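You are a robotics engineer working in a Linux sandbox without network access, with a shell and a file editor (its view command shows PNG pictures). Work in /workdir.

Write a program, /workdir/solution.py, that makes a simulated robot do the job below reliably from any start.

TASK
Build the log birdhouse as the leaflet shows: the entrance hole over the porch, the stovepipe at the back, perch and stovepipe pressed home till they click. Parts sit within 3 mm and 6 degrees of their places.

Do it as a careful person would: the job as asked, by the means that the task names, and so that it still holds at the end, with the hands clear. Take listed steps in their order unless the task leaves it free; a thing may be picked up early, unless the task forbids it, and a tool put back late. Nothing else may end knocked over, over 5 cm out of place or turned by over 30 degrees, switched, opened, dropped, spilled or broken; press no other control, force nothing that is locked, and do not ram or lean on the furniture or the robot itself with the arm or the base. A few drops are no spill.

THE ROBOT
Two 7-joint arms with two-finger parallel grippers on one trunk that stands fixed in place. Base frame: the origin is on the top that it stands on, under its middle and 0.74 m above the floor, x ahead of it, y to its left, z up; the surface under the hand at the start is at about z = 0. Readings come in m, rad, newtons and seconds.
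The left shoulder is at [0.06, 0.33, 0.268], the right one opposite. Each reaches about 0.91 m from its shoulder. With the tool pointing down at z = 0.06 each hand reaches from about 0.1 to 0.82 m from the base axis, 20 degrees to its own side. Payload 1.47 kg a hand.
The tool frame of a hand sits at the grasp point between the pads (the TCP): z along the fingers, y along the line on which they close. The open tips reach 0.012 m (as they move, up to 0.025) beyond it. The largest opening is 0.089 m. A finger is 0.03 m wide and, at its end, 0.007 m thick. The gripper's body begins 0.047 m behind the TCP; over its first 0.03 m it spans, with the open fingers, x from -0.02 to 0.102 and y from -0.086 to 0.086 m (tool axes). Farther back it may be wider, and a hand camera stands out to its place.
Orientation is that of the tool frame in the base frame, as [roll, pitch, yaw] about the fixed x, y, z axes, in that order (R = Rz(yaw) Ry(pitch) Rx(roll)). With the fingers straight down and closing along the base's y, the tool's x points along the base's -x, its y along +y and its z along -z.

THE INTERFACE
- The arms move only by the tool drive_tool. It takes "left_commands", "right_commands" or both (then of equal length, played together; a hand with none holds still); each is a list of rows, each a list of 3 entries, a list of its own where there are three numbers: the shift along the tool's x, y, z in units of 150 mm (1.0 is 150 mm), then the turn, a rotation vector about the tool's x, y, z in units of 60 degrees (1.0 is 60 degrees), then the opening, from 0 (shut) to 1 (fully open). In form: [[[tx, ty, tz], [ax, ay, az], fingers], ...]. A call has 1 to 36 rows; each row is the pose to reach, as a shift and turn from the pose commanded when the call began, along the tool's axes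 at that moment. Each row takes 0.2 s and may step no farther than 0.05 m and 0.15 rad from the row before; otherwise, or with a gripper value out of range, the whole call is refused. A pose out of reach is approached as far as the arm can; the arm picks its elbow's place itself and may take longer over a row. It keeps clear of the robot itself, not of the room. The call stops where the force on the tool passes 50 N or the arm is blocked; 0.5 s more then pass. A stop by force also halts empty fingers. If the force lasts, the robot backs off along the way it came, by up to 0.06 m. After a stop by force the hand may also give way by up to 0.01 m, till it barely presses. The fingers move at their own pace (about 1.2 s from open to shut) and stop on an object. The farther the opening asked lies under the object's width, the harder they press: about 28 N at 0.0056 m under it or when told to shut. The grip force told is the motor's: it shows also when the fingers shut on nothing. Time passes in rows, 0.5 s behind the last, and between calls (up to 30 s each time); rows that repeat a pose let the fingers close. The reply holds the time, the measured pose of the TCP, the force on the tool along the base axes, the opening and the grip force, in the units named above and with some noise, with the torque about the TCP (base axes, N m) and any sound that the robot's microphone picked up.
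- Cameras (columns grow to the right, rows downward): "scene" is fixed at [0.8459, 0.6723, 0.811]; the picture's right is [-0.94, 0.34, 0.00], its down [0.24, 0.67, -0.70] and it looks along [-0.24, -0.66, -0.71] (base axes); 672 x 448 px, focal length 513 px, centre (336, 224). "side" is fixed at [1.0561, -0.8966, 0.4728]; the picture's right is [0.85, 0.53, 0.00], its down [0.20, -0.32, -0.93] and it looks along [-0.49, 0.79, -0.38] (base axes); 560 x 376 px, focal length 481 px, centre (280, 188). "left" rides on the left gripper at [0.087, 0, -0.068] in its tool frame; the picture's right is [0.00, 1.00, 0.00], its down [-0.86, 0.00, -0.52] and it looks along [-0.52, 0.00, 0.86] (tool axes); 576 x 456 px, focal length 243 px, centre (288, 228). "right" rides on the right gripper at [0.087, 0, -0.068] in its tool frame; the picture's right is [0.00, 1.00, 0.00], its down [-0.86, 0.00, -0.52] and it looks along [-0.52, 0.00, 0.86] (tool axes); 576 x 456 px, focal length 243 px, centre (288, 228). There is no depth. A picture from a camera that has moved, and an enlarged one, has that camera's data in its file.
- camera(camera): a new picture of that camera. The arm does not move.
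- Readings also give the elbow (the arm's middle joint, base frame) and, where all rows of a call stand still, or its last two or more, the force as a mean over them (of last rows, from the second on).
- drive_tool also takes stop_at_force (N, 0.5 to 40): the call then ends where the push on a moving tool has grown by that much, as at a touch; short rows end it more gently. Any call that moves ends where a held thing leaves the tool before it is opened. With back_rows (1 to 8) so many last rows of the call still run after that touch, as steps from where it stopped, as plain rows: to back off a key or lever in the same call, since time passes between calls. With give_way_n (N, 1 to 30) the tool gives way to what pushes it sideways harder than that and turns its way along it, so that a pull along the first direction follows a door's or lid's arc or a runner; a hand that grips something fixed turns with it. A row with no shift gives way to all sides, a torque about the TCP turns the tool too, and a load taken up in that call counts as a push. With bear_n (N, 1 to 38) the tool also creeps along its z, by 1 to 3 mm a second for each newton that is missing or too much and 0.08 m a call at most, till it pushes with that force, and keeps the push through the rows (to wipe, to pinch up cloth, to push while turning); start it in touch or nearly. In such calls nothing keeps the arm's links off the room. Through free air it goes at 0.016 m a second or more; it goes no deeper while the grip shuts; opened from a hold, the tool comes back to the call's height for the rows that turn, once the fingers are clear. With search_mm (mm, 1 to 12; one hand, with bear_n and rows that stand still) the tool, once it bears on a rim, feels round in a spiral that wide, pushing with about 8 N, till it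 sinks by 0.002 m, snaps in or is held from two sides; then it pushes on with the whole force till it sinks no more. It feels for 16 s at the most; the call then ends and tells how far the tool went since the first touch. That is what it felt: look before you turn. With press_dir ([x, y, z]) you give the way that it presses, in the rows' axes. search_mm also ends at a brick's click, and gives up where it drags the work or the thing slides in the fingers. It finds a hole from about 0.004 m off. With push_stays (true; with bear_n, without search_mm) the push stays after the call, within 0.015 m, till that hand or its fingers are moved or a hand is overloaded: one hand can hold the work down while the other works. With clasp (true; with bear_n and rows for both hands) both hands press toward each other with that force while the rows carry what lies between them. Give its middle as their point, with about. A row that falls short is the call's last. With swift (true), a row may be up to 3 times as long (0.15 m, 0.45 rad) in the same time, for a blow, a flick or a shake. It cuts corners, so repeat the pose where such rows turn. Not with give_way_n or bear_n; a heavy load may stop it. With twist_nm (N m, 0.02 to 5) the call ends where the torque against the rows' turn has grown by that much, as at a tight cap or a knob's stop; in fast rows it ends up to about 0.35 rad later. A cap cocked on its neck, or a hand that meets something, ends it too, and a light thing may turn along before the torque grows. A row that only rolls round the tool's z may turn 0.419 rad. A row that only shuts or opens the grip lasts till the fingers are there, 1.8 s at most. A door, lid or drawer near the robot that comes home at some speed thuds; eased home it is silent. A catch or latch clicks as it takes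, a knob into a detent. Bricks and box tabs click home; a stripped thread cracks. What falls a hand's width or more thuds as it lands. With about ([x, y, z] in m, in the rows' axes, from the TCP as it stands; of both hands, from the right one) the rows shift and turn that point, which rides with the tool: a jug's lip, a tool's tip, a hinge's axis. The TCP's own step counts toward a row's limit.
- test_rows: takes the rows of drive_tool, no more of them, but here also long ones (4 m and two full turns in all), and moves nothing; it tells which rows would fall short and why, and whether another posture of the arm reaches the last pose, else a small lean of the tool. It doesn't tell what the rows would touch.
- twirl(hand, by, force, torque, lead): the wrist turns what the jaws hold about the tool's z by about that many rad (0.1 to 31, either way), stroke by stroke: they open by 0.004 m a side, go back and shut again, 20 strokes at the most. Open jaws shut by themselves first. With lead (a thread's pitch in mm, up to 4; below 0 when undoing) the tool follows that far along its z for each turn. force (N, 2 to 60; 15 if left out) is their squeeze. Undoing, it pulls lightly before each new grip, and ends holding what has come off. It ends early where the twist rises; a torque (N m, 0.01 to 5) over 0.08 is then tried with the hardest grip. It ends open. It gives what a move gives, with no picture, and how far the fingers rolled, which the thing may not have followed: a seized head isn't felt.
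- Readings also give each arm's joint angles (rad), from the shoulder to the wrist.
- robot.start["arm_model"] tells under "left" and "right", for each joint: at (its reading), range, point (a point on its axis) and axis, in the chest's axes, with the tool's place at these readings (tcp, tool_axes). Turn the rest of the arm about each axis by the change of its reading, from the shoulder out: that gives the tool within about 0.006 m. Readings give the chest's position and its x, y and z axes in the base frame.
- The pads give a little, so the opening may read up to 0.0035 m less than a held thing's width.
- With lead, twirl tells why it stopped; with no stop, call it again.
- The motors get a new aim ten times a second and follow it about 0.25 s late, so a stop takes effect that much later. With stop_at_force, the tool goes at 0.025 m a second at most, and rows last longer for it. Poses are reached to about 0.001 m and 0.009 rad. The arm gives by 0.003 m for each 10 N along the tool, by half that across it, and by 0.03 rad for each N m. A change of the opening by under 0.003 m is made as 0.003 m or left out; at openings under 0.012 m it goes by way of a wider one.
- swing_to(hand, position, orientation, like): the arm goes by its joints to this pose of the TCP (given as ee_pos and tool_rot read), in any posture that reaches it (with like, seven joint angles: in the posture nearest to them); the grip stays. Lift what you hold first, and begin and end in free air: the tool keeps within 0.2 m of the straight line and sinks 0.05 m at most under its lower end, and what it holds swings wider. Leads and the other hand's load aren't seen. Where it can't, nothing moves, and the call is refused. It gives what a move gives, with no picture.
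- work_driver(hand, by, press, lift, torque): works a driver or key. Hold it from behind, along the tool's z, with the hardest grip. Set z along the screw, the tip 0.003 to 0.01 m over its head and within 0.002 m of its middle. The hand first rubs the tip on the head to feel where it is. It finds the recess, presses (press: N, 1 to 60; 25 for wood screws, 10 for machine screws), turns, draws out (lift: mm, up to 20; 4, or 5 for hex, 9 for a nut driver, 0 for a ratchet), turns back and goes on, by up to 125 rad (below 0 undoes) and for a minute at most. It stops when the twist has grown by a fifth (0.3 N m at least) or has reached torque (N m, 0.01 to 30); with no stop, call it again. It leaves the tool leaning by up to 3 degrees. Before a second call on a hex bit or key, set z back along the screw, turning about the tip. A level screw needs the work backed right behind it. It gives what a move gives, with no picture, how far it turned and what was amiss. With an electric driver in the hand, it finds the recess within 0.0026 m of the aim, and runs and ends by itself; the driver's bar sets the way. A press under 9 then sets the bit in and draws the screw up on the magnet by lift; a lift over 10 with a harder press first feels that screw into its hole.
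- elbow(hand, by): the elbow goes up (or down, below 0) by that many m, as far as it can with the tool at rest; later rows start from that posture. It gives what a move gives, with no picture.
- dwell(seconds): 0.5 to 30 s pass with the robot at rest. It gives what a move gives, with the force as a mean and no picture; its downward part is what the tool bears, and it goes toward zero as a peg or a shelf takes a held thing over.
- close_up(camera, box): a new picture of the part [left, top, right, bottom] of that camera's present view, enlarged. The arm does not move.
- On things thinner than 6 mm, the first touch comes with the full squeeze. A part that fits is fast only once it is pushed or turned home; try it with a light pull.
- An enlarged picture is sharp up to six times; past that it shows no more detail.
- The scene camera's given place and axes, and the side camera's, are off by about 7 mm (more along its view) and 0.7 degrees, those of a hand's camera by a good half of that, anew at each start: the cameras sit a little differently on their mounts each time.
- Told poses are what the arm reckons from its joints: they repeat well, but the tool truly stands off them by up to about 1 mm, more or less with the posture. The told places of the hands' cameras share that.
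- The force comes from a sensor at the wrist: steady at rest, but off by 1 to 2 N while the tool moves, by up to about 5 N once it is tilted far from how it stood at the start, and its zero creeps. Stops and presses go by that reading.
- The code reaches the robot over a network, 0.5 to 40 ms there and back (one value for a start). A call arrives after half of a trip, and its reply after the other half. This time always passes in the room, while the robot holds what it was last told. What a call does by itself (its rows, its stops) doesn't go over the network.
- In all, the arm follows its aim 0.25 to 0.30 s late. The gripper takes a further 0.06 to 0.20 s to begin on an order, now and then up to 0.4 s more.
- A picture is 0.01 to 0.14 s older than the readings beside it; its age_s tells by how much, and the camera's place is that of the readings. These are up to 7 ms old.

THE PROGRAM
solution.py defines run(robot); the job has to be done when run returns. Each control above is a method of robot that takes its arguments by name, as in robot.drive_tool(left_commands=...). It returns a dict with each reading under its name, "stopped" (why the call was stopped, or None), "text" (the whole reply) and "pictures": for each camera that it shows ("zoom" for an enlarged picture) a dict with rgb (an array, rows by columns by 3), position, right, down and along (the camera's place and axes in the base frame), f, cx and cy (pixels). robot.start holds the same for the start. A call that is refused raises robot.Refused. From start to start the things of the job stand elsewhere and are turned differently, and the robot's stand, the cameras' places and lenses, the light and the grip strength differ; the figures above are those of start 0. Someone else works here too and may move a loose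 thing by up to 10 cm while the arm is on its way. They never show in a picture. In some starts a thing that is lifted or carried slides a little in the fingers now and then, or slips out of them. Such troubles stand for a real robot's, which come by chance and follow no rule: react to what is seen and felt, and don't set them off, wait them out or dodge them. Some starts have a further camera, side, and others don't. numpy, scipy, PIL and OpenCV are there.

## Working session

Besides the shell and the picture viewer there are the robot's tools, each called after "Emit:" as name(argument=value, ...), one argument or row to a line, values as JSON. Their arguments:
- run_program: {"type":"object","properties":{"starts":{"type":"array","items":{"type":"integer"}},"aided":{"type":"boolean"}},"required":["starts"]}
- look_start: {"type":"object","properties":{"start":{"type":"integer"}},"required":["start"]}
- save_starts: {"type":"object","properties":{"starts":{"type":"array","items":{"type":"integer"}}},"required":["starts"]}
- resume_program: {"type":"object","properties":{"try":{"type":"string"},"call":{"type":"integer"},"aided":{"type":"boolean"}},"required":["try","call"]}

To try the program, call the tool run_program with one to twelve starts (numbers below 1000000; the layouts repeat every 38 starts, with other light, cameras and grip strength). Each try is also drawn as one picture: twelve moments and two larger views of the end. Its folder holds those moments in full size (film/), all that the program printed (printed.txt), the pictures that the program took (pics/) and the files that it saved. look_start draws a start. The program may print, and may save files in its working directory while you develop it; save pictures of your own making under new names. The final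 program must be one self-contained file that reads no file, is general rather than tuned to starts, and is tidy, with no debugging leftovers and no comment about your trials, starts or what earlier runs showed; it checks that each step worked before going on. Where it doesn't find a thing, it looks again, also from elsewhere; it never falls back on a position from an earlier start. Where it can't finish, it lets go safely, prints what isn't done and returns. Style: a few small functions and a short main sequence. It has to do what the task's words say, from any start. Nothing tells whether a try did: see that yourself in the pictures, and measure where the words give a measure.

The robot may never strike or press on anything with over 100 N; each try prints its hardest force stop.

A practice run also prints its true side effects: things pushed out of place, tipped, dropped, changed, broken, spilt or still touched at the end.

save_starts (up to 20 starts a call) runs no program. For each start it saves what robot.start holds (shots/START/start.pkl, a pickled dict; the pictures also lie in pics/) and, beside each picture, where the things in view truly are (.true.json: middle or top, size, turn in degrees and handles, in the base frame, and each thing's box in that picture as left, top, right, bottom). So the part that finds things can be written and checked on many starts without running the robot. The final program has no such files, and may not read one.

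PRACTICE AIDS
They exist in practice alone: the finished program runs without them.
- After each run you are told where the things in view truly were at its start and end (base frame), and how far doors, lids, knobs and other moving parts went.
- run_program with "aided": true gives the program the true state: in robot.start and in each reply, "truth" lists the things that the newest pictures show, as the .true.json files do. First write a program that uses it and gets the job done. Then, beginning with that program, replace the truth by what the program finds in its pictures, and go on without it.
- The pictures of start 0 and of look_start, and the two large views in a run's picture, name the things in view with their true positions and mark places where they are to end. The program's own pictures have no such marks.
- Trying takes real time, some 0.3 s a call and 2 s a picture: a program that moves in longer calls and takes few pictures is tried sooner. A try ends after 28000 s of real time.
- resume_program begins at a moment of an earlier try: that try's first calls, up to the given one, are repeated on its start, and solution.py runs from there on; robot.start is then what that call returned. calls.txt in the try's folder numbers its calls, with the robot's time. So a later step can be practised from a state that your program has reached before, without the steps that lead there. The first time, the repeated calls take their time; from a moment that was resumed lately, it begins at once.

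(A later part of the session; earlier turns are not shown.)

```bash
cd /workdir; cat src/a_geom.py src/b_view.py
```

```text
"""Builds the log birdhouse with two arms, guided by the cameras on their hands.

Lengths are in mm and angles in degrees (joint angles in rad); poses are 4 x 4 matrices.
"""
import functools
import itertools
from collections import Counter

import cv2
import numpy as np
from numpy.linalg import inv, norm
from scipy.ndimage import maximum_filter1d
from scipy.optimize import linprog
from scipy.spatial import ConvexHull
from scipy.spatial.transform import Rotation


class Trouble(Exception):
    """A step did not go as it should have."""


# ---------------------------------------------------------------- poses

def frame(position=(0, 0, 0), rotation=np.eye(3)):
    pose = np.eye(4)
    pose[:3, :3], pose[:3, 3] = rotation, position
    return pose


def shift(x=0, y=0, z=0):
    return frame((x, y, z))


def twist(six):
    """The pose made of three shifts and a rotation vector."""
    return frame(six[:3], Rotation.from_rotvec(six[3:], degrees=True).as_matrix())


def untwist(pose):
    return np.r_[pose[:3, 3], Rotation.from_matrix(pose[:3, :3]).as_rotvec(degrees=True)]


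def turn(axis, angle):
    return twist(np.eye(6)[3 + 'xyz'.index(axis)] * angle)


def carry(pose, points):
    """The points in the outer frame; the pose may be a stack of poses."""
    return points @ np.swapaxes(pose[..., :3, :3], -1, -2) + pose[..., None, :3, 3]


def heading(pose):
    return np.degrees(np.arctan2(pose[1, 0], pose[0, 0]))


def apart(first, second):
    """Distance and angle between two poses."""
    step = untwist(inv(first) @ second)
    return norm(step[:3]), norm(step[3:])


def between(stops, count):
    """The poses on straight lines through the stops, in so many steps from each to the next."""
    return np.array([start @ twist(untwist(inv(start) @ end) * k / count)
                     for start, end in zip(stops, stops[1:]) for k in range(count)] + [stops[-1]])


def ramp(value, low, high):
    return np.clip((value - low) / (high - low), 0, 1)


DOWN = turn('x', 180)


# ---------------------------------------------------------------- shapes
# A shape is a list of convex solids, each given by its corners and its colour.

CIRCLE = np.linspace(0, 2 * np.pi, 36, endpoint=False)


def lathe(*profile):
    """A solid round the x axis, from pairs of x and radius."""
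    return np.array([(x, r * np.cos(a), r * np.sin(a)) for x, r in profile for a in CIRCLE])


def post(x, y, *profile):
    """A solid round an upright axis, from pairs of z and radius."""
    return lathe(*profile)[:, [1, 2, 0]] + (x, y, 0)


def box(xs, ys, zs):
    return np.array(list(itertools.product(xs, ys, zs)), float)


def bar(xs, section):
    """A solid along x, from the y and z of its section's corners."""
    return np.array([(x, y, z) for x in xs for y, z in section], float)


def billet(xs, low, high):
    """A length of round log, sawn flat at two heights."""
    z = np.clip(11 * np.sin(CIRCLE), low, high)
    return bar(xs, np.c_[np.sign(np.cos(CIRCLE)) * np.sqrt(121 - z * z), z])


def notched(colour, low, mouths):
    floor = max(low, -5.25)
    return ([(billet((-70, 70), floor, 5.25), colour)]
            + [(billet(xs, low, 10.5), colour) for xs in ((-70, -59.7), (-36.3, 36.3), (59.7, 70))]
            + [(post(x, 0, (z, 3.7)), 'hole') for x in (-PIN, PIN) for z in mouths])


def fingertip(gap):
    """How far the fingertips reach beyond the TCP."""
    return np.sqrt(55 ** 2 - (gap / 2 - 9) ** 2) - 30.1


def pads(gap):
    tip = fingertip(gap)
    arc = [(11 + 4 * np.sin(a), tip - 4 + 4 * np.cos(a)) for a in CIRCLE[:10:3]] + [(15, tip - 39)]
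    return [(np.array([(s * x, side * y, z) for x, z in arc for s in (-1, 1) for y in (gap / 2, gap / 2 + 6.5)]),
             'black') for side in (-1, 1)]


def hand(gap):
    tip, y = fingertip(gap), gap / 2
    knuckle = (52 + 0.41 * gap, -36 - 0.35 * gap)
    finger = [bar((-11, 11), [(y + 2, tip - 10), (y + 13, tip - 10), (y + 32, tip - 58), (y + 2, tip - 58)]),
              bar((-15, 15), [(y + 1, tip - 39), (y + 17, tip - 39), (27, -60), (12, -60)]),
              bar((-8, 8), [(y + 20, tip - 50), knuckle, (50, -85), (y + 20, -60)])]
    body = [np.r_[box((-20, 28), (-50, 50), [-47]), box((-38, 38), (-48, 48), [-150])],
            box((-45, 45), (-45, 45), (-290, -150)), box((-57, -30), (-20, 20), (-122, -84)),
            np.r_[box((76, 106), (-12, 12), (-96, -64)), box([38], (-6, 6), (-126, -112))]]
    return pads(gap) + [(solid, 'black') for solid in finger + [f * (1, -1, 1) for f in finger] + body]


PIN, PORCH, PEG, RIDGE = 48, 100, -55, 89
BACK = 40
SHAPES = {
    'base': [(post(PORCH, 0, (0, 4.1)), 'hole')]
            + [(post(x, y, (0, 2.7), (78, 2.7), (81, 1.8)), 'bark') for x in (-PIN, PIN) for y in (-PIN, PIN)],
    'leaflet': [(bar((0, -1.5), [(-210, 0), (210, 0), (-210, 297), (210, 297)]) @ turn('y', 28)[:3, :3], 'paper')],
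    'sill': notched('pale', 0, (5.25, -0.01)),
    'log': notched('bark', -10.5, (5.25,)),
    'gable': [(billet((-70, 70), -10.5, 9.8), 'bark'),
              (bar((-5.05, 5.05), [(-70, 9.6), (0, 67.2), (70, 9.6)])[:, [1, 0, 2]], 'plank'),
              (box((-0.05, 0.05), (-3.5, 3.5), (67.1, 67.2)), 'tip')],
    'roof': [(bar((-78, 78), [(s * 83.2, 3.4), (s * 79.8, -0.7), (0, 69.6), (0, 76.5)]), 'green') for s in (-1, 1)]
            + [(bar((-81.8, 81.8), [(s * y, z) for s in (-1, 1) for y, z in ((8, 68.5), (8, 86), (5, RIDGE))]), 'bark'),
               (post(PEG, 0, (RIDGE, 3.2), (RIDGE + 8, 2.6)), 'tip')],
    'perch': [(lathe((-9.7, 3), (-7.3, 4), (0, 4)), 'bark'), (lathe((0, 7.9), (6, 7.1)), 'bark'),
              (lathe((0, 7.1), (62, 7.1)), 'bark'), (lathe((61.5, 7.5), (65, 11), (69.3, 11), (70.8, 8.7)), 'bark')],
    'stovepipe': [(lathe((0, 8), (9, 8)), 'steel'), (lathe((9, 7.5), (27.6, 7.5)), 'steel'),
                  (lathe((27.6, 11.6), (28.7, 11.6), (36.2, 0.4)), 'steel')],
}
BOARD, FRONT = -11, 239.5
JIG = ([box((-99.5, FRONT), (-450, 450), [BOARD]), box((-83, 133), (-88, 88), [0]), post(170.5, 189, (0, 11))]
       + [post(x, y, (81, 5)) for x in (-PIN, PIN) for y in (-PIN, PIN)])
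# The other ways in which a part may lie, reckoned from how it stands.
ROLLED = {'log': [turn('x', angle) for angle in (30, 60, 90, -60, -30)], 'sill': [shift(z=10.5) @ turn('x', 180)],
          'gable': [turn('z', yaw) @ turn('x', angle) for yaw in (0, 180) for angle in (20, 40, 60, 80, 95)]}


def skin(solids, spacing):
    """Points spread over the surfaces of convex solids."""
    points = []
    for corners in solids:
        for a, b, c in corners[ConvexHull(corners).simplices]:
            a, b, c = min((a, b, c), (b, c, a), (c, a, b), key=lambda ends: norm(ends[1] - ends[2]))
            u, v = np.meshgrid(*(np.linspace(0, 1, int(norm(side) / spacing) + 2) for side in (b - a, c - b)))
            points.append(a + u.reshape(-1, 1) * (b - a + v.reshape(-1, 1) * (c - b)))
    points = np.concatenate(points)
    return points[np.unique(np.rint(points / (0.8 * spacing)), axis=0, return_index=True)[1]].astype(np.float32)


@functools.cache
def part_skin(kind, spacing):
    return skin([corners for corners, colour in SHAPES[kind] if colour != 'hole'], spacing)


@functools.cache
def hand_skin(shut, opening):
    """The room that a hand needs to open and to draw back."""
    swept = [np.r_[a, b, b - (0, 0, BACK)] for (a, _), (b, _) in zip(hand(shut), hand(opening))]
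    tips = [np.r_[a, b] for (a, _), (b, _) in zip(pads(shut), pads(opening))]
    return np.concatenate(tips + [skin(swept[:4] + swept[5:6], 4), skin(swept[4:5] + swept[6:], 9)]).astype(np.float32)


class Part:
    def __init__(self, kind, pose):
        self.kind, self.pose, self.shape = kind, pose, SHAPES[kind]
        self.placed = False

    @property
    def overturned(self):
        return self.kind in ('sill', 'gable') and self.pose[2, 2] < 0.5


# ---------------------------------------------------------------- fitting shapes to pictures

LENS = np.array([[0, -0.8557, -0.5174, 86.6], [1, 0, 0, 0], [0, -0.5174, 0.8557, -66.4], [0, 0, 0, 1]])


class View:
    """A picture from a hand's camera, with the pose that the tool had."""

    def __init__(self, picture, arm):
        axes = Rotation.from_matrix(np.transpose([picture[k] for k in ('right', 'down', 'along')]))
        self.told = frame(np.multiply(picture['position'], 1000), axes.as_matrix()) @ inv(LENS)
        self.arm, self.gap = arm, arm.gap
        self.rgb = picture['rgb'].astype(np.float32)
        self.size = np.array(self.rgb.shape[1::-1])
        self.focus, self.centre = picture['f'], np.array([picture['cx'], picture['cy']]) - 0.5
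        self.cover([])

    @property
    def tool(self):
        return shift(*self.arm.offset) @ self.told

    @property
    def camera(self):
        return self.tool @ self.arm.lens

    def project(self, points, camera=None):
        seen = carry(inv(self.camera if camera is None else camera), points)
        return seen[..., :2] / np.maximum(seen[..., 2:], 5) * self.focus + self.centre

    def cover(self, parts):
        """Notes for each pixel how near the fingers or one of the given parts stand in front of it."""
        self.nearest = np.full(self.size[::-1], 1e4, np.float32)
        solids = [carry(part.pose, corners) for part in parts for corners, _ in part.shape]
        solids = [(norm(s.mean(0) - self.camera[:3, 3]), s) for s in solids]
        solids += [(0, carry(self.tool, corners)) for corners, _ in hand(self.gap)[:9]]
        for distance, corners in sorted(solids, key=lambda s: -s[0]):
            rim = cv2.convexHull(self.project(corners).clip(-3e4, 3e4).astype(np.int32))
            cv2.fillConvexPoly(self.nearest, rim, distance)
        self.nearest = cv2.erode(self.nearest, np.ones((5, 5)))

    def shows(self, points, slack=12):
        return pixels(self.nearest, self.project(points)) > norm(points - self.camera[:3, 3], axis=-1) - slack


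def pixels(image, places):
    """The image's values at these places, and zero outside it."""
    places = places.astype(np.float32)
    values = cv2.remap(image, np.atleast_2d(places[..., 0]), np.atleast_2d(places[..., 1]), cv2.INTER_LINEAR)
    return values.reshape(places.shape[:-1] + image.shape[2:])


def facing(rim, eye):
    """How squarely a hole in a shape's upper or lower side faces the eye."""
    return np.copysign(1, rim[0, 2]) * (eye[2] - rim[0, 2]) / norm(eye - rim[0])


def outline(view, shape, pose, step=4):
    """For each solid: its colour, points on its visible outline, their pixels and the outward normals there."""
    eye = carry(inv(pose), view.camera[None, :3, 3])[0]
    rims, found = [], []
    for corners, colour in shape:
        if colour == 'hole' and facing(corners, eye) < 0.6:
            continue
        places = view.project(carry(pose, corners))
        order = cv2.convexHull(places.astype(np.float32), returnPoints=False).ravel()
        order = np.r_[order, order[0]]
        sides = np.diff(places[order], axis=0)
        lengths = norm(sides, axis=1) + 1e-9
        normals = sides[:, ::-1] * (1, -1) / lengths[:, None]
        rims.append((colour, corners[order], lengths, normals, (places[order[1:]] * normals).sum(1)))
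    for index, (colour, corners, lengths, normals, _) in enumerate(rims):
        ends = np.r_[0, np.cumsum(lengths)]
        stations = np.linspace(0, ends[-1], int(np.clip(ends[-1] / step, 12, 250)), endpoint=False) + 1e-3
        points = np.transpose([np.interp(stations, ends, corners[:, k]) for k in range(3)])
        places = view.project(carry(pose, points))
        outward = normals[np.minimum(np.searchsorted(ends, stations), len(normals)) - 1]
        keep = ((places > 5) & (places < view.size - 6)).all(1)
        if colour != 'black':
            keep &= view.shows(carry(pose, points))
        for other, (its_colour, _, _, its_normals, bounds) in enumerate(rims):
            if other > index or (other < index and its_colour == colour):
                margin = 0.7 if other > index else -0.1
                keep &= ((places + outward * margin) @ its_normals.T - bounds).max(1) > (0 if other > index else 0.1)
        if keep.any():
            found.append((colour, points[keep], places[keep], outward[keep]))
    return found


# How a colour stands out from what lies behind it, as weights on the logarithms of red, green and blue.
CONTRAST = {'bark': (1, -1, 0), 'hole': (0, -0.3, 0), 'black': (0, -0.3, 0), 'pale': (0.5, 0.15, -0.5)}


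def edges(view, colour, places, normals, reach):
    """How far along each normal the likeliest edge lies, and how strong it is."""
    steps = np.arange(-reach - 1.25, reach + 1.3, 0.5)
    rgb = pixels(view.rgb, places[:, None] + normals[:, None] * steps[:, None])
    drop = np.log(rgb[:, :-3] + 20) - np.log(rgb[:, 3:] + 20)
    strength = norm(rgb[:, :-3] - rgb[:, 3:], axis=2)
    likely = norm(drop, axis=2)
    if colour in CONTRAST:
        likely = np.minimum(likely, 0.25 * likely + 4 * np.maximum(drop @ CONTRAST[colour], 0))
    offsets = (steps[3:] + steps[:-3]) / 2
    peaks = (strength[:, 1:-1] >= strength[:, :-2]) & (strength[:, 1:-1] >= strength[:, 2:])
    merit = likely[:, 1:-1] * peaks * np.exp(-0.5 * (offsets[1:-1] / reach) ** 2)
    rows, best = np.arange(len(places)), merit.argmax(1) + 1
    before, peak, after = (strength[rows, best + k] for k in (-1, 0, 1))
    fine = np.clip((after - before) / (4 * np.maximum(2 * peak - before - after, 1e-3)), -0.25, 0.25)
    return offsets[best] + fine, likely[rows, best] * peaks[rows, best - 1]


def matches(view, shape, pose, reach):
    """Outline points, the edge pixels found for them, their normals and weights; None if nothing is in view."""
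    found = []
    for colour, points, places, normals in outline(view, shape, pose):
        offset, strength = edges(view, colour, places, normals, reach)
        found.append((points, places + normals * offset[:, None], normals, ramp(strength, 0.06, 0.25)))
    return [np.concatenate(column) for column in zip(*found)] or None


def settle(scene, spread, reaches):
    """Finds the parameters, near zero by their spread, for which the outlines lie on the pictures' edges.

    scene(parameters) lists the outlines as (view, camera pose, shape, pose).
    """
    spread = np.array(spread, float)
    values = np.zeros(len(spread))
    for reach in reaches:
        found = [matches(view, shape, view.camera @ inv(camera) @ pose, reach)
                 for view, camera, shape, pose in scene(values)]
        if not any(found):
            break
        weights = np.concatenate([match[3] for match in found if match])

        def misses(trial):
            return np.concatenate([((view.project(carry(pose, match[0]), camera) - match[1]) * match[2]).sum(1)
                                   for (view, camera, _, pose), match in zip(scene(trial), found) if match])

        miss = misses(values)
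        slopes = np.transpose([misses(values + step) - miss for step in np.eye(len(values)) * 0.01]) / 0.01
        change = np.zeros(len(values))
        for scale in (1, 0.5, 0.3, 0.2):
            trust = weights / (1 + ((miss + slopes @ change) / (scale * reach)) ** 2) / reach ** 2
            change = -np.linalg.solve(slopes.T * trust @ slopes + np.diag(spread ** -2),
                                      slopes.T * trust @ miss + values / spread ** 2)
        values = values + change
    return values


def align(shape, pose, views, spread, reaches=(6, 4, 3, 2, 1.5), axes=np.eye(4)):
    """The pose near the given one that the views show; the spread is along and about these axes of the shape."""
    def moved(six):
        return pose @ axes @ twist(six) @ inv(axes)

    return moved(settle(lambda six: [(v, v.camera, shape, moved(six)) for v in views], spread, reaches))


def marks(shape, pose, views, colours=None):
    """For points on the shape's visible outline (of these colours), how surely each lies on an edge."""
    found = [np.zeros(0)]
    for view in views:
        for colour, _, places, normals in outline(view, shape, pose):
            if colours is None or colour in colours:
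                offset, strength = edges(view, colour, places, normals, 2)
                found.append(ramp(strength, 0.05, 0.15) * (np.abs(offset) < 1.1))
    return np.concatenate(found)


def support(shape, pose, views):
    """The share of the shape's visible outline that lies on edges."""
    found = marks(shape, pose, views)
    return found.sum() / max(len(found), 40)


def dark_holes(shape, pose, views):
    """How many times the views show a dark spot where the shape has a hole."""
    count = 0
    for view, rim in itertools.product(views, [rim for rim, colour in shape if colour == 'hole']):
        middle, eye = rim.mean(0), carry(inv(pose), view.camera[None, :3, 3])[0]
        if view.shows(carry(pose, middle[None]))[0] and facing(rim, eye) > 0.3:
            inner, outer = (pixels(view.rgb, view.project(carry(pose, middle + k * (rim - middle))))[:, 0] + 20
                            for k in (0.5, 1.6))
            count += ramp(np.percentile(outer, 30) / np.percentile(inner, 80), 1.15, 1.8)
    return count


def evidence(shape, pose, views):
    """How much speaks for this pose rather than against it; small features count double."""
    found = np.r_[marks(shape, pose, views), marks(shape, pose, views, ['hole', 'tip'])]
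    return (found - 0.5).sum() + 15 * dark_holes(shape, pose, views)
```

```bash
cd /workdir; cat src/b_zsearch.py src/b_zzfind.py src/c_arm.py
```

```text
# ---------------------------------------------------------------- searching pictures for parts

def hues(rgb):
    """Redness, yellowness and brightness."""
    red, green, blue = np.moveaxis(np.log(rgb + 12), -1, 0)
    return np.stack([red - green, green - blue, green], -1)


def level(xs, ys, z):
    return np.stack(np.broadcast_arrays(xs[:, None], ys[None], float(z)), -1)


def board_colour(views):
    """The commonest hues in the middle of the table."""
    middle = level(np.arange(380, 700, 5), np.arange(-400, 400, 5), 10)
    return np.median(np.concatenate([hues(pixels(v.rgb, v.project(middle)))[v.shows(middle)] for v in views]), 0)


@functools.lru_cache(24)
def tints(view):
    """How well each pixel fits each material, judged against the colour of the board."""
    red, yellow, light = np.moveaxis(hues(view.rgb) - view.arm.board_colour.astype(np.float32), -1, 0)
    bark, green = ramp(red, 0.06, 0.18), ramp(-red, 0.14, 0.24)
    return {'bark': bark, 'green': green, 'dark': ramp(-light, 0.5, 1.0),
            'plank': ramp(yellow - red, 0.03, 0.14) * (1 - green),
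            'pale': ramp(light + yellow, -0.1, 0.5) * (1 - bark) * (1 - green),
            'spot': ramp(cv2.morphologyEx(light, cv2.MORPH_BLACKHAT, np.ones((11, 11))), 0.2, 0.6),
            'steel': ramp(-yellow - 0.25 * light, 0.1, 0.22) * ramp(red, 0.08, 0.02) * (1 - green)}


# Patches on and beside each part, mirrored in y: material, height over the table, weight, range of x, range of y.
PATCHES = {
    'base': [('bark', z, 0.15, (x - 3, x + 3), (45, 51)) for x in (-PIN, PIN) for z in (25, 45)]
            + [('dark', 20, 0.6, (97, 103), (0, 3)), ('bark', 20, -1, (70, 120), (8, 70)),
               ('bark', 20, -1, (-35, 35), (0, 70)), ('green', 20, -1, (-70, 120), (0, 70))],
    'leaflet': [('green', 0, -0.5, (-12, -2), (0, 208)), ('green', 0, 0.5, (2, 12), (0, 208)),
                ('green', 0, -0.3, (-40, -2), (185, 208)), ('green', 0, 0.3, (-40, 0), (214, 240))],
    'roof': [('bark', 94, 0.6, (-80, 80), (0, 6)), ('green', 50, 0.4, (-74, 74), (28, 50)),
             ('bark', 94, -0.5, (-100, 100), (18, 30)), ('bark', 94, -0.15, (90, 100), (0, 6)),
             ('bark', 94, -0.15, (-100, -90), (0, 6))],
    'gable': [('plank', 40, 0.4, (-54, 54), (0, 4)), ('plank', 70, 0.4, (-18, 18), (0, 4)),
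              ('bark', 18, 0.4, (-68, 68), (6, 11)), ('plank', 70, -0.3, (30, 70), (0, 4)),
              ('plank', 70, -0.3, (-70, -30), (0, 4)), ('bark', 18, -0.25, (75, 83), (0, 8)),
              ('bark', 18, -0.25, (-83, -75), (0, 8))],
    'fallen gable': [('bark', 20, 0.5, (-8, 8), (0, 68)), ('plank', 20, 0.5, (14, 28), (16, 44)),
                     ('plank', 18, 0.3, (44, 56), (0, 10)), ('plank', 18, -0.4, (46, 66), (38, 66)),
                     ('bark', 20, -0.3, (14, 28), (16, 44)), ('bark', 20, -0.3, (-19, -14), (0, 68))],
    'log': [('spot', 20, 0.25, (x - 2, x + 2), (0, 2)) for x in (-PIN, PIN)]
           + [('bark', 17, 1, (-68, 68), (0, 8)), ('bark', 17, -0.5, (-68, 68), (14, 19)),
              ('bark', 17, -0.3, (75, 83), (0, 8)), ('bark', 17, -0.3, (-83, -75), (0, 8))],
    'sill': [('spot', 14, 0.25, (x - 2, x + 2), (0, 2)) for x in (-PIN, PIN)]
            + [('pale', 14, 1.4, (-68, 68), (0, 8)), ('pale', 10, -0.8, (-68, 68), (13, 17)),
               ('pale', 12, -0.3, (73, 80), (0, 8)), ('pale', 12, -0.3, (-80, -73), (0, 8))],
    'perch': [('bark', 18, 0.8, (-4, 68), (0, 5)), ('bark', 19, 0.2, (63, 70), (6, 10)),
              ('bark', 18, -0.6, (-10, 55), (10, 14)), ('bark', 18, -0.15, (74, 80), (0, 8)),
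              ('bark', 18, -0.15, (-20, -13), (0, 6))],
    'stovepipe': [('steel', 17, 1.2, (1, 31), (0, 6)), ('steel', 17, -0.6, (-10, 42), (14, 22)),
                  ('steel', 17, -0.4, (-14, -5), (0, 10)), ('steel', 17, -0.4, (40, 49), (0, 10))],
}
RESTING = {'base': 20, 'leaflet': 0, 'roof': 9, 'gable': 19.5, 'fallen gable': 20, 'log': 18, 'sill': 9, 'perch': 16,
           'stovepipe': 16}
YAWS = {'base': range(0, 360, 4), 'leaflet': range(-40, 41, 2), 'roof': range(0, 180, 5), 'gable': range(0, 180, 5),
        'fallen gable': range(0, 360, 5), 'log': range(0, 180, 5), 'sill': range(0, 180, 5),
        'perch': range(0, 360, 10), 'stovepipe': range(0, 360, 15)}
TABLE = ((280, 750), (-570, 545))


def tint_maps(kind, views, xs, ys):
    """Plans of the table, merged from the views, for each material and height in the part's patches."""
    maps = {}
    for z in {patch[1] for patch in PATCHES[kind]}:
        cells = level(xs, ys, z)
        looks = [(v, v.project(cells), v.shows(cells, 0) * norm(cells - v.camera[:3, 3], axis=-1) ** -4) for v in views]
        for tint in {patch[0] for patch in PATCHES[kind] if patch[1] == z}:
            total = sum(pixels(tints(v)[tint], places) * weight for v, places, weight in looks)
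            maps[tint, z] = np.float32(total / (sum(weight for _, _, weight in looks) + 1e-12))
    return maps


def likenesses(kind, maps, yaw, half):
    """For each cell of the plans, how well the part's patches fit there when it is turned so."""
    stencils = {key: np.zeros((2 * half + 1, 2 * half + 1), np.float32) for key in maps}
    for tint, z, weight, along, across in PATCHES[kind]:
        patch = level(np.arange(*along) + 0.5, np.arange(*across) + 0.5, 0).reshape(-1, 3)
        cells = np.rint(carry(turn('z', yaw), np.r_[patch, patch * (1, -1, 1)]) / 2).astype(int) + half
        np.add.at(stencils[tint, z], (cells[:, 0], cells[:, 1]), weight / len(cells))
    return sum(cv2.filter2D(maps[key], -1, stencils[key], borderType=cv2.BORDER_CONSTANT) for key in maps)


def spots(kind, views, area):
    """The poses on the table, likeliest first, at which the views show the part's colours."""
    reach = max(abs(v) for patch in PATCHES[kind] for v in patch[3] + patch[4]) + 40
    xs, ys = (np.arange(low - reach, high + reach, 2.0) for low, high in area)
    maps, half = tint_maps(kind, views, xs, ys), reach // 2
    best, best_yaw = np.full((len(xs), len(ys)), -9.0), np.zeros((len(xs), len(ys)))
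    for yaw in YAWS[kind]:
        score = likenesses(kind, maps, yaw, half)
        best_yaw[score > best] = yaw
        best = np.maximum(best, score)
    peaks = (best == cv2.dilate(best, np.ones((11, 11)))) & (best > 0.15)
    rows, columns = np.nonzero(peaks[half:-half, half:-half])
    found = sorted(zip(rows + half, columns + half), key=lambda cell: -best[cell])
    return [(best[i, j], shift(xs[i], ys[j], RESTING[kind]) @ turn('z', best_yaw[i, j])) for i, j in found]


# How far each part may be from its first guess, along and about its own axes, and the ways that it may lie.
SPREAD = {'base': (6, 6, 4, 0.7, 0.7, 3), 'leaflet': (4, 4, 0.1, 0.1, 0.1, 3), 'roof': (6, 6, 5, 3, 3, 5),
          'gable': (5, 5, 4, 2, 2, 5), 'log': (5, 5, 5, 15, 3, 5), 'sill': (5, 5, 4, 10, 3, 5),
          'perch': (5, 5, 4, 0.01, 3, 8), 'stovepipe': (5, 5, 4, 0.01, 5, 15)}
LIES = {'base': [shift(z=z) for z in range(-21, 22, 7)],
        'log': [turn('x', roll) for roll in (0, 45, 90, -45)], 'roof': [np.eye(4), turn('z', 180)],
        'gable': [shift(y=y) for y in (-5, 0, 5)], 'perch': [turn('y', -2.7)],
        'stovepipe': [shift(16) @ turn('z', yaw) @ turn('y', -7.4) @ shift(-16) for yaw in (0, 180)],
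        'fallen gable': [shift(y=y) @ turn('z', 90) @ turn('x', roll) for roll in (95, 65) for y in (0, 12, -12)]}
NUDGES = [shift(), shift(7), shift(-7), turn('z', 7), turn('z', -7), shift(y=5), shift(y=-5)]


def fit(look, guess, views):
    """The part's pose near the guess that agrees best with the views."""
    kind = look.split()[-1]
    poses = [align(SHAPES[kind], guess @ lie, views, SPREAD[kind]) for lie in LIES.get(look, [np.eye(4)])]
    return max(poses, key=lambda pose: evidence(SHAPES[kind], pose, views))


def footprint(part):
    return cv2.convexHull(np.float32(carry(part.pose, np.concatenate([corners for corners, _ in part.shape]))[:, :2]))


def overlaps(part, others):
    own = footprint(part)
    return any(cv2.intersectConvexConvex(own, its)[0] > 0.35 * min(cv2.contourArea(own), cv2.contourArea(its))
               for its in map(footprint, others))


def best_views(views, point, count=4):
    """The nearest views that show the point."""
    showing = [view for view in views if view.shows(point[None], 30)[0]]
    return sorted(showing, key=lambda view: norm(view.camera[:3, 3] - point))[:count]


def overlooks(view, point):
    return view.camera[2, 3] - point[2] > 0.68 * norm(view.camera[:3, 3] - point)


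def search(kinds, views, known, area=TABLE, hints=()):
    """Parts of the listed kinds, other than the known ones, as far as the views show them; hints are tried too."""
    for view in views:
        view.cover(known)
    trials, found, kinds = [], [], list(kinds)
    for look, kind in [(look, look.split()[-1]) for look in PATCHES if look.split()[-1] in kinds]:
        hinted = [(0.7, shift(*part.pose[:2, 3], RESTING[look]) @ turn('z', heading(part.pose)))
                  for part in hints if part.kind == look]
        fresh = ((likeness, guess) for likeness, guess in hinted + spots(look, views, area)
                 if any(overlooks(view, guess[:3, 3]) for view in best_views(views, guess[:3, 3]))
                 and not overlaps(Part(kind, guess @ LIES.get(look, [np.eye(4)])[0]), known))
        for rank, (likeness, guess) in enumerate(itertools.islice(fresh, kinds.count(kind) + 14)):
            near = best_views(views, guess[:3, 3])
            for nudge in NUDGES if rank < kinds.count(kind) + len(hinted) + 2 else NUDGES[:1]:
                pose = fit(look, guess @ nudge, near)
                trials.append((likeness, support(SHAPES[kind], pose, near), Part(kind, pose)))
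                if trials[-1][1] > 0.7:
                    break
    for _, agreement, part in sorted(trials, key=lambda trial: -trial[0] - trial[1]):
        if part.kind in kinds and agreement > 0.55 and not overlaps(part, known + found):
            found.append(part)
            kinds.remove(part.kind)
    return found


# ---------------------------------------------------------------- the arms

class Arm:
    def __init__(self, robot, name):
        self.robot, self.name, self.side = robot, name, 1 if name == 'left' else -1
        model, chest = robot.start['arm_model'][name], np.multiply(robot.start['chest position'], 1000)
        self.rest, self.axes = np.array(model['at']), np.array(model['axis'])
        self.axes /= norm(self.axes, axis=1)[:, None]
        self.pivots = np.multiply(model['point'], 1000) + chest
        self.rest_tool = frame(np.multiply(model['tcp'], 1000) + chest, np.transpose(model['tool_axes']))
        self.limits = np.transpose(model['range'])
        self.lens, self.offset, self.board_colour = LENS, np.zeros(3), None
        self.leaflet_top = np.array([(140, -275, 262), (140, 275, 262)])
        self.parking = shift(380, self.side * 440, 270) @ turn('z', self.side * 90) @ DOWN
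        self.clicked, self.skew = False, np.zeros(3)
        self.read(robot.start)
        self.aim, self.opening = self.tool, self.gap

    def shift_by(self, offset):
        """Corrects where the arm reckons that it is."""
        self.offset, self.aim, self.tool = self.offset + offset, shift(*offset) @ self.aim, shift(*offset) @ self.tool

    def read(self, reply):
        def reading(key):
            return np.array(reply[f'{self.name}_{key}'])
        rotation = Rotation.from_euler('xyz', reading('tool_rot')).as_matrix()
        self.tool = frame(reading('ee_pos') * 1000 + self.offset + self.skew, rotation)
        self.joints, self.gap, self.force = reading('joint angles'), reading('finger_gap') * 1000, reading('force')
        self.reply, self.clicked = reply, self.clicked or 'snap' in str(reply.get('heard'))

    def chain(self, joints):
        """For rows of joint angles: the tool's pose, and the place and direction of each joint's axis."""
        pose, pivots, axes = np.tile(np.eye(4), (len(joints), 1, 1)), [], []
        for angles, pivot, axis in zip((joints - self.rest).T, self.pivots, self.axes):
            pivots.append(carry(pose, pivot[None])[:, 0])
            axes.append(pose[:, :3, :3] @ axis)
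            step = np.tile(np.eye(4), (len(joints), 1, 1))
            step[:, :3, :3] = Rotation.from_rotvec(angles[:, None] * axis).as_matrix()
            step[:, :3, 3] = pivot - step[:, :3, :3] @ pivot
            pose = pose @ step
        return pose @ self.rest_tool, np.stack(pivots, 1), np.stack(axes, 1)

    def solve(self, poses, joints):
        """Joint angles for the poses, found from these on with the upper arm's roll kept, and whether they serve."""
        for _ in range(14):
            tool, pivots, axes = self.chain(joints)
            error = np.c_[(poses[:, :3, 3] - tool[:, :3, 3]) / 300,
                          Rotation.from_matrix(poses[:, :3, :3] @ tool[:, :3, :3].transpose(0, 2, 1)).as_rotvec()]
            rates = np.concatenate([np.cross(axes, tool[:, None, :3, 3] - pivots) / 300, axes], 2)
            rates[:, 2] = 0
            step = np.linalg.solve(rates @ rates.transpose(0, 2, 1) + 0.002 * np.eye(7), rates @ error[..., None])
            joints = joints + step[..., 0].clip(-0.5, 0.5)
        return joints, norm(error, axis=1) < 0.01

    def postures(self, poses):
        """Elbow-up joint angles for each pose, and how strained they are (infinitely, where it is out of reach).

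        To the arm's own side, the upper arm rolls so that the shoulder's housing stays turned away from the leaflet.
        """
        wrist = carry(poses, np.array([[0, 0, -247]]))[:, 0] - self.pivots[1]
        inward = -self.side * np.arctan2(wrist[:, 1], wrist[:, 0])
        joints = np.tile([0, 0.2, 0, 1.7, 0, 1.25, 0], (len(poses), 1))
        joints[:, 2] = np.clip(inward - 0.5, -0.9, 0)
        joints[:, 0] = inward - joints[:, 2]
        left_over = poses[:, :3, :3].transpose(0, 2, 1) @ self.chain(joints)[0][:, :3, :3]
        joints[:, 6] = -np.arctan2(left_over[:, 1, 0] - left_over[:, 0, 1], left_over[:, 0, 0] + left_over[:, 1, 1])
        joints[:, 6] *= np.sign(self.axes[6] @ self.rest_tool[:3, 2])
        joints, fine = self.solve(poses, joints)
        joints[:, 6] = (joints[:, 6] + np.pi) % (2 * np.pi) - np.pi
        _, pivots, axes = self.chain(joints)
        room, height = self.room(axes), pivots[:, 4, 2]
        fine &= ((joints > self.limits[0] + 0.15) & (joints < self.limits[1] - 0.15)).all(1) & (room > 0.97)
        fine &= (joints[:, 3] > 0.65) & (joints[:, 5] > 0.3) & (np.abs(joints[:, 4]) < 2.2)
        fine &= (self.side * poses[:, 1, 3] > -170) & (height > 150)
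        strain = (ramp(joints[:, 1], 0.7, 1.2) + ramp(joints[:, 5], 0.7, 0.3) + 0.1 * np.abs(joints[:, 6])
                  + ramp(height, 200, 150) + np.interp(joints[:, 3], (0.65, 0.8, 0.9, 1), (10, 3, 0.7, 0))
                  + np.interp(room, (0.97, 1.05, 1.12, 1.3), (24, 10, 1, 0)))
        return joints, np.where(fine, strain, np.inf)

    def room(self, axes):
        """How far the leaflet's top edge is from the upper arm, in units of the arm's own half thickness."""
        edge = np.linspace(*self.leaflet_top, 40) - self.pivots[1]
        upward = axes[:, 2] * np.sign(axes[:, 2, 2:])
        beside, along, below = (axis @ edge.T for axis in (axes[:, 1], upward, np.cross(axes[:, 1], upward)))
        return np.cbrt(np.abs(beside / np.interp(along, (100, 230), (135, 60))) ** 3
                       + (np.hypot(below, along.clip(None, 0)) / np.interp(along, (60, 85), (68, 76))) ** 3).min(1)

    def drive(self, poses, opening=None, **options):
        """Plays the poses as rows. Returns whether the robot stopped before their end."""
        self.opening = self.opening if opening is None else opening
        fingers = float(np.clip((self.opening - 0.5) / 88.5, 0, 1))
        for first in range(0, len(poses), 20):
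            steps = [untwist(inv(self.aim) @ pose) for pose in poses[first:first + 20]]
            rows = [[(step[:3] / 150).tolist(), (step[3:] / 60).tolist(), fingers] for step in steps]
            self.read(self.robot.drive_tool(**{self.name + '_commands': rows}, **options))
            self.aim = poses[first:first + 20][-1]
            if self.reply['stopped'] or 'out of reach' in self.reply['text']:
                self.aim = self.tool
                return True
        return False

    def rows(self, goal, step=45):
        """Poses on the straight line to the goal."""
        distance, angle = apart(self.aim, goal)
        return list(between([self.aim, goal], int(max(distance / step, angle / 7.5)) + 1)[1:])

    def move(self, poses, opening=None, rest=0):
        """Goes through free air, then rests for some rows."""
        if self.drive(poses + poses[-1:] * rest, opening):
            raise Trouble(f'the {self.name} arm was stopped ({self.reply["stopped"] or "out of reach"})')

    def slide(self, goal, opening=None, rest=0):
        self.move(self.rows(goal), opening, rest)

    def feel(self, goal, force=5, step=15):
        """Goes toward the goal till it touches something. Returns how far short of the goal that was."""
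        stopped = self.drive(self.rows(goal, step), stop_at_force=force)
        if 'left the tool' in str(self.reply['stopped']):
            raise Trouble('the part slipped out of the fingers')
        return stopped * norm(goal[:3, 3] - self.tool[:3, 3])

    def press(self, force):
        """Bears down on what the hand touches, giving way sideways so that the push stays straight."""
        self.bear([self.aim] * 5, force, give_way_n=1)

    def jiggle(self, radius):
        """Bears down lightly while circling."""
        circle = [shift(radius * np.cos(angle), radius * np.sin(angle)) @ self.aim for angle in CIRCLE[::4]]
        self.bear(circle + [self.aim] * 2, 5 + self.force[2].clip(-3, 3))

    def bear(self, poses, force, **options):
        self.drive(poses, bear_n=force, press_dir=(-self.aim[2, :3]).tolist(), **options)
        self.aim = self.tool

    def grip(self, opening):
        self.drive([self.aim], opening)

    def route(self, goal, points, skyline, stride):
        """Poses by which to swing to the goal, lifted so that the points clear the skyline, and their joint angles.

        A swing may also go straight from stop to stop, so that way has to be clear too and not to stretch the elbow.
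        """
        end = self.postures(goal[None])[0][0]
        fewest = int(max(norm(goal[:2, 3] - self.aim[:2, 3]) / 330, np.abs(end - self.joints)[:6].max() / 1.5)) + 1
        joints = np.linspace(self.joints, end, 16 * fewest + 1)
        poses, steps = self.chain(joints)[0], np.arange(len(joints))
        poses[0], poses[-1] = self.aim, goal
        stops = poses[::stride]
        swept = carry(np.stack([poses, between(stops, stride)]), points)
        lacking = (skyline[cells_of(swept)] - swept[..., 2]).max((0, 2))
        needed = np.interp(steps, steps[::stride], stops[:, 2, 3]) + lacking
        stops[:, 2, 3] = np.maximum(stops[:, 2, 3], maximum_filter1d(needed, 2 * stride + 1)[::stride])
        joints, reached = self.solve(between(stops, stride), joints)
        least = np.clip(np.interp(steps, steps[::stride], joints[::stride, 3]) - 0.1, 0.5, 1)
        return (stops, joints[::stride]) if reached[1:].all() and (joints[1:, 3] > least[1:]).all() else None

    def swing(self, goal, like):
        """Goes to the goal by the joints, into a posture like the given one. Returns whether there was a way."""
        try:
            self.read(self.robot.swing_to(hand=self.name, like=like.tolist(),
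                                          position=((goal[:3, 3] - self.offset - self.skew) / 1000).tolist(),
                                          orientation=Rotation.from_matrix(goal[:3, :3]).as_euler('xyz').tolist()))
        except self.robot.Refused:
            return False
        self.aim = self.tool if self.reply['stopped'] else goal
        if self.reply['stopped']:
            raise Trouble(f'the {self.name} arm was stopped ({self.reply["stopped"]})')
        return True

    def cross(self, goal, points, skyline):
        """Swings over the skyline to the goal or to right above it, in shorter swings where long ones won't do."""
        for stride in (16, 8, 4, 2):
            route = self.route(goal, points, skyline, stride)
            if route:
                stops, joints = route
                if stops[0, 2, 3] > self.aim[2, 3] + 1:
                    self.slide(stops[0])
                if all(self.swing(stop, like) for stop, like in zip(stops[1:], joints[1:])):
                    return
        raise Trouble(f'the {self.name} arm cannot reach that far')

    def picture(self):
        view = View(self.robot.camera(camera=self.name)['pictures'][self.name], self)
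        self.skew = self.skew + view.tool[:3, 3] - self.tool[:3, 3]
        self.aim = self.tool = view.tool
        return view

    def close_up(self, view, points):
        """An enlarged picture of the part of the view that holds the points."""
        places = view.project(points)
        half = view.size * np.clip(((np.ptp(places, axis=0) + 30) / view.size).max(), 0.25, 1) / 2
        middle = np.clip((places.min(0) + places.max(0)) / 2, half, view.size - half)
        corners = np.r_[middle - half, middle + half].astype(int).tolist()
        return View(self.robot.close_up(camera=self.name, box=corners)['pictures']['zoom'], self)


def viewpoint(target, distance, azimuth, elevation):
    """The tool's pose that puts its camera at this distance and bearing from the target."""
    sight = shift(*target) @ turn('z', azimuth) @ turn('y', 90 - elevation) @ DOWN
    return sight @ shift(z=-distance) @ turn('y', 22) @ shift(*-LENS[:3, 3])
```

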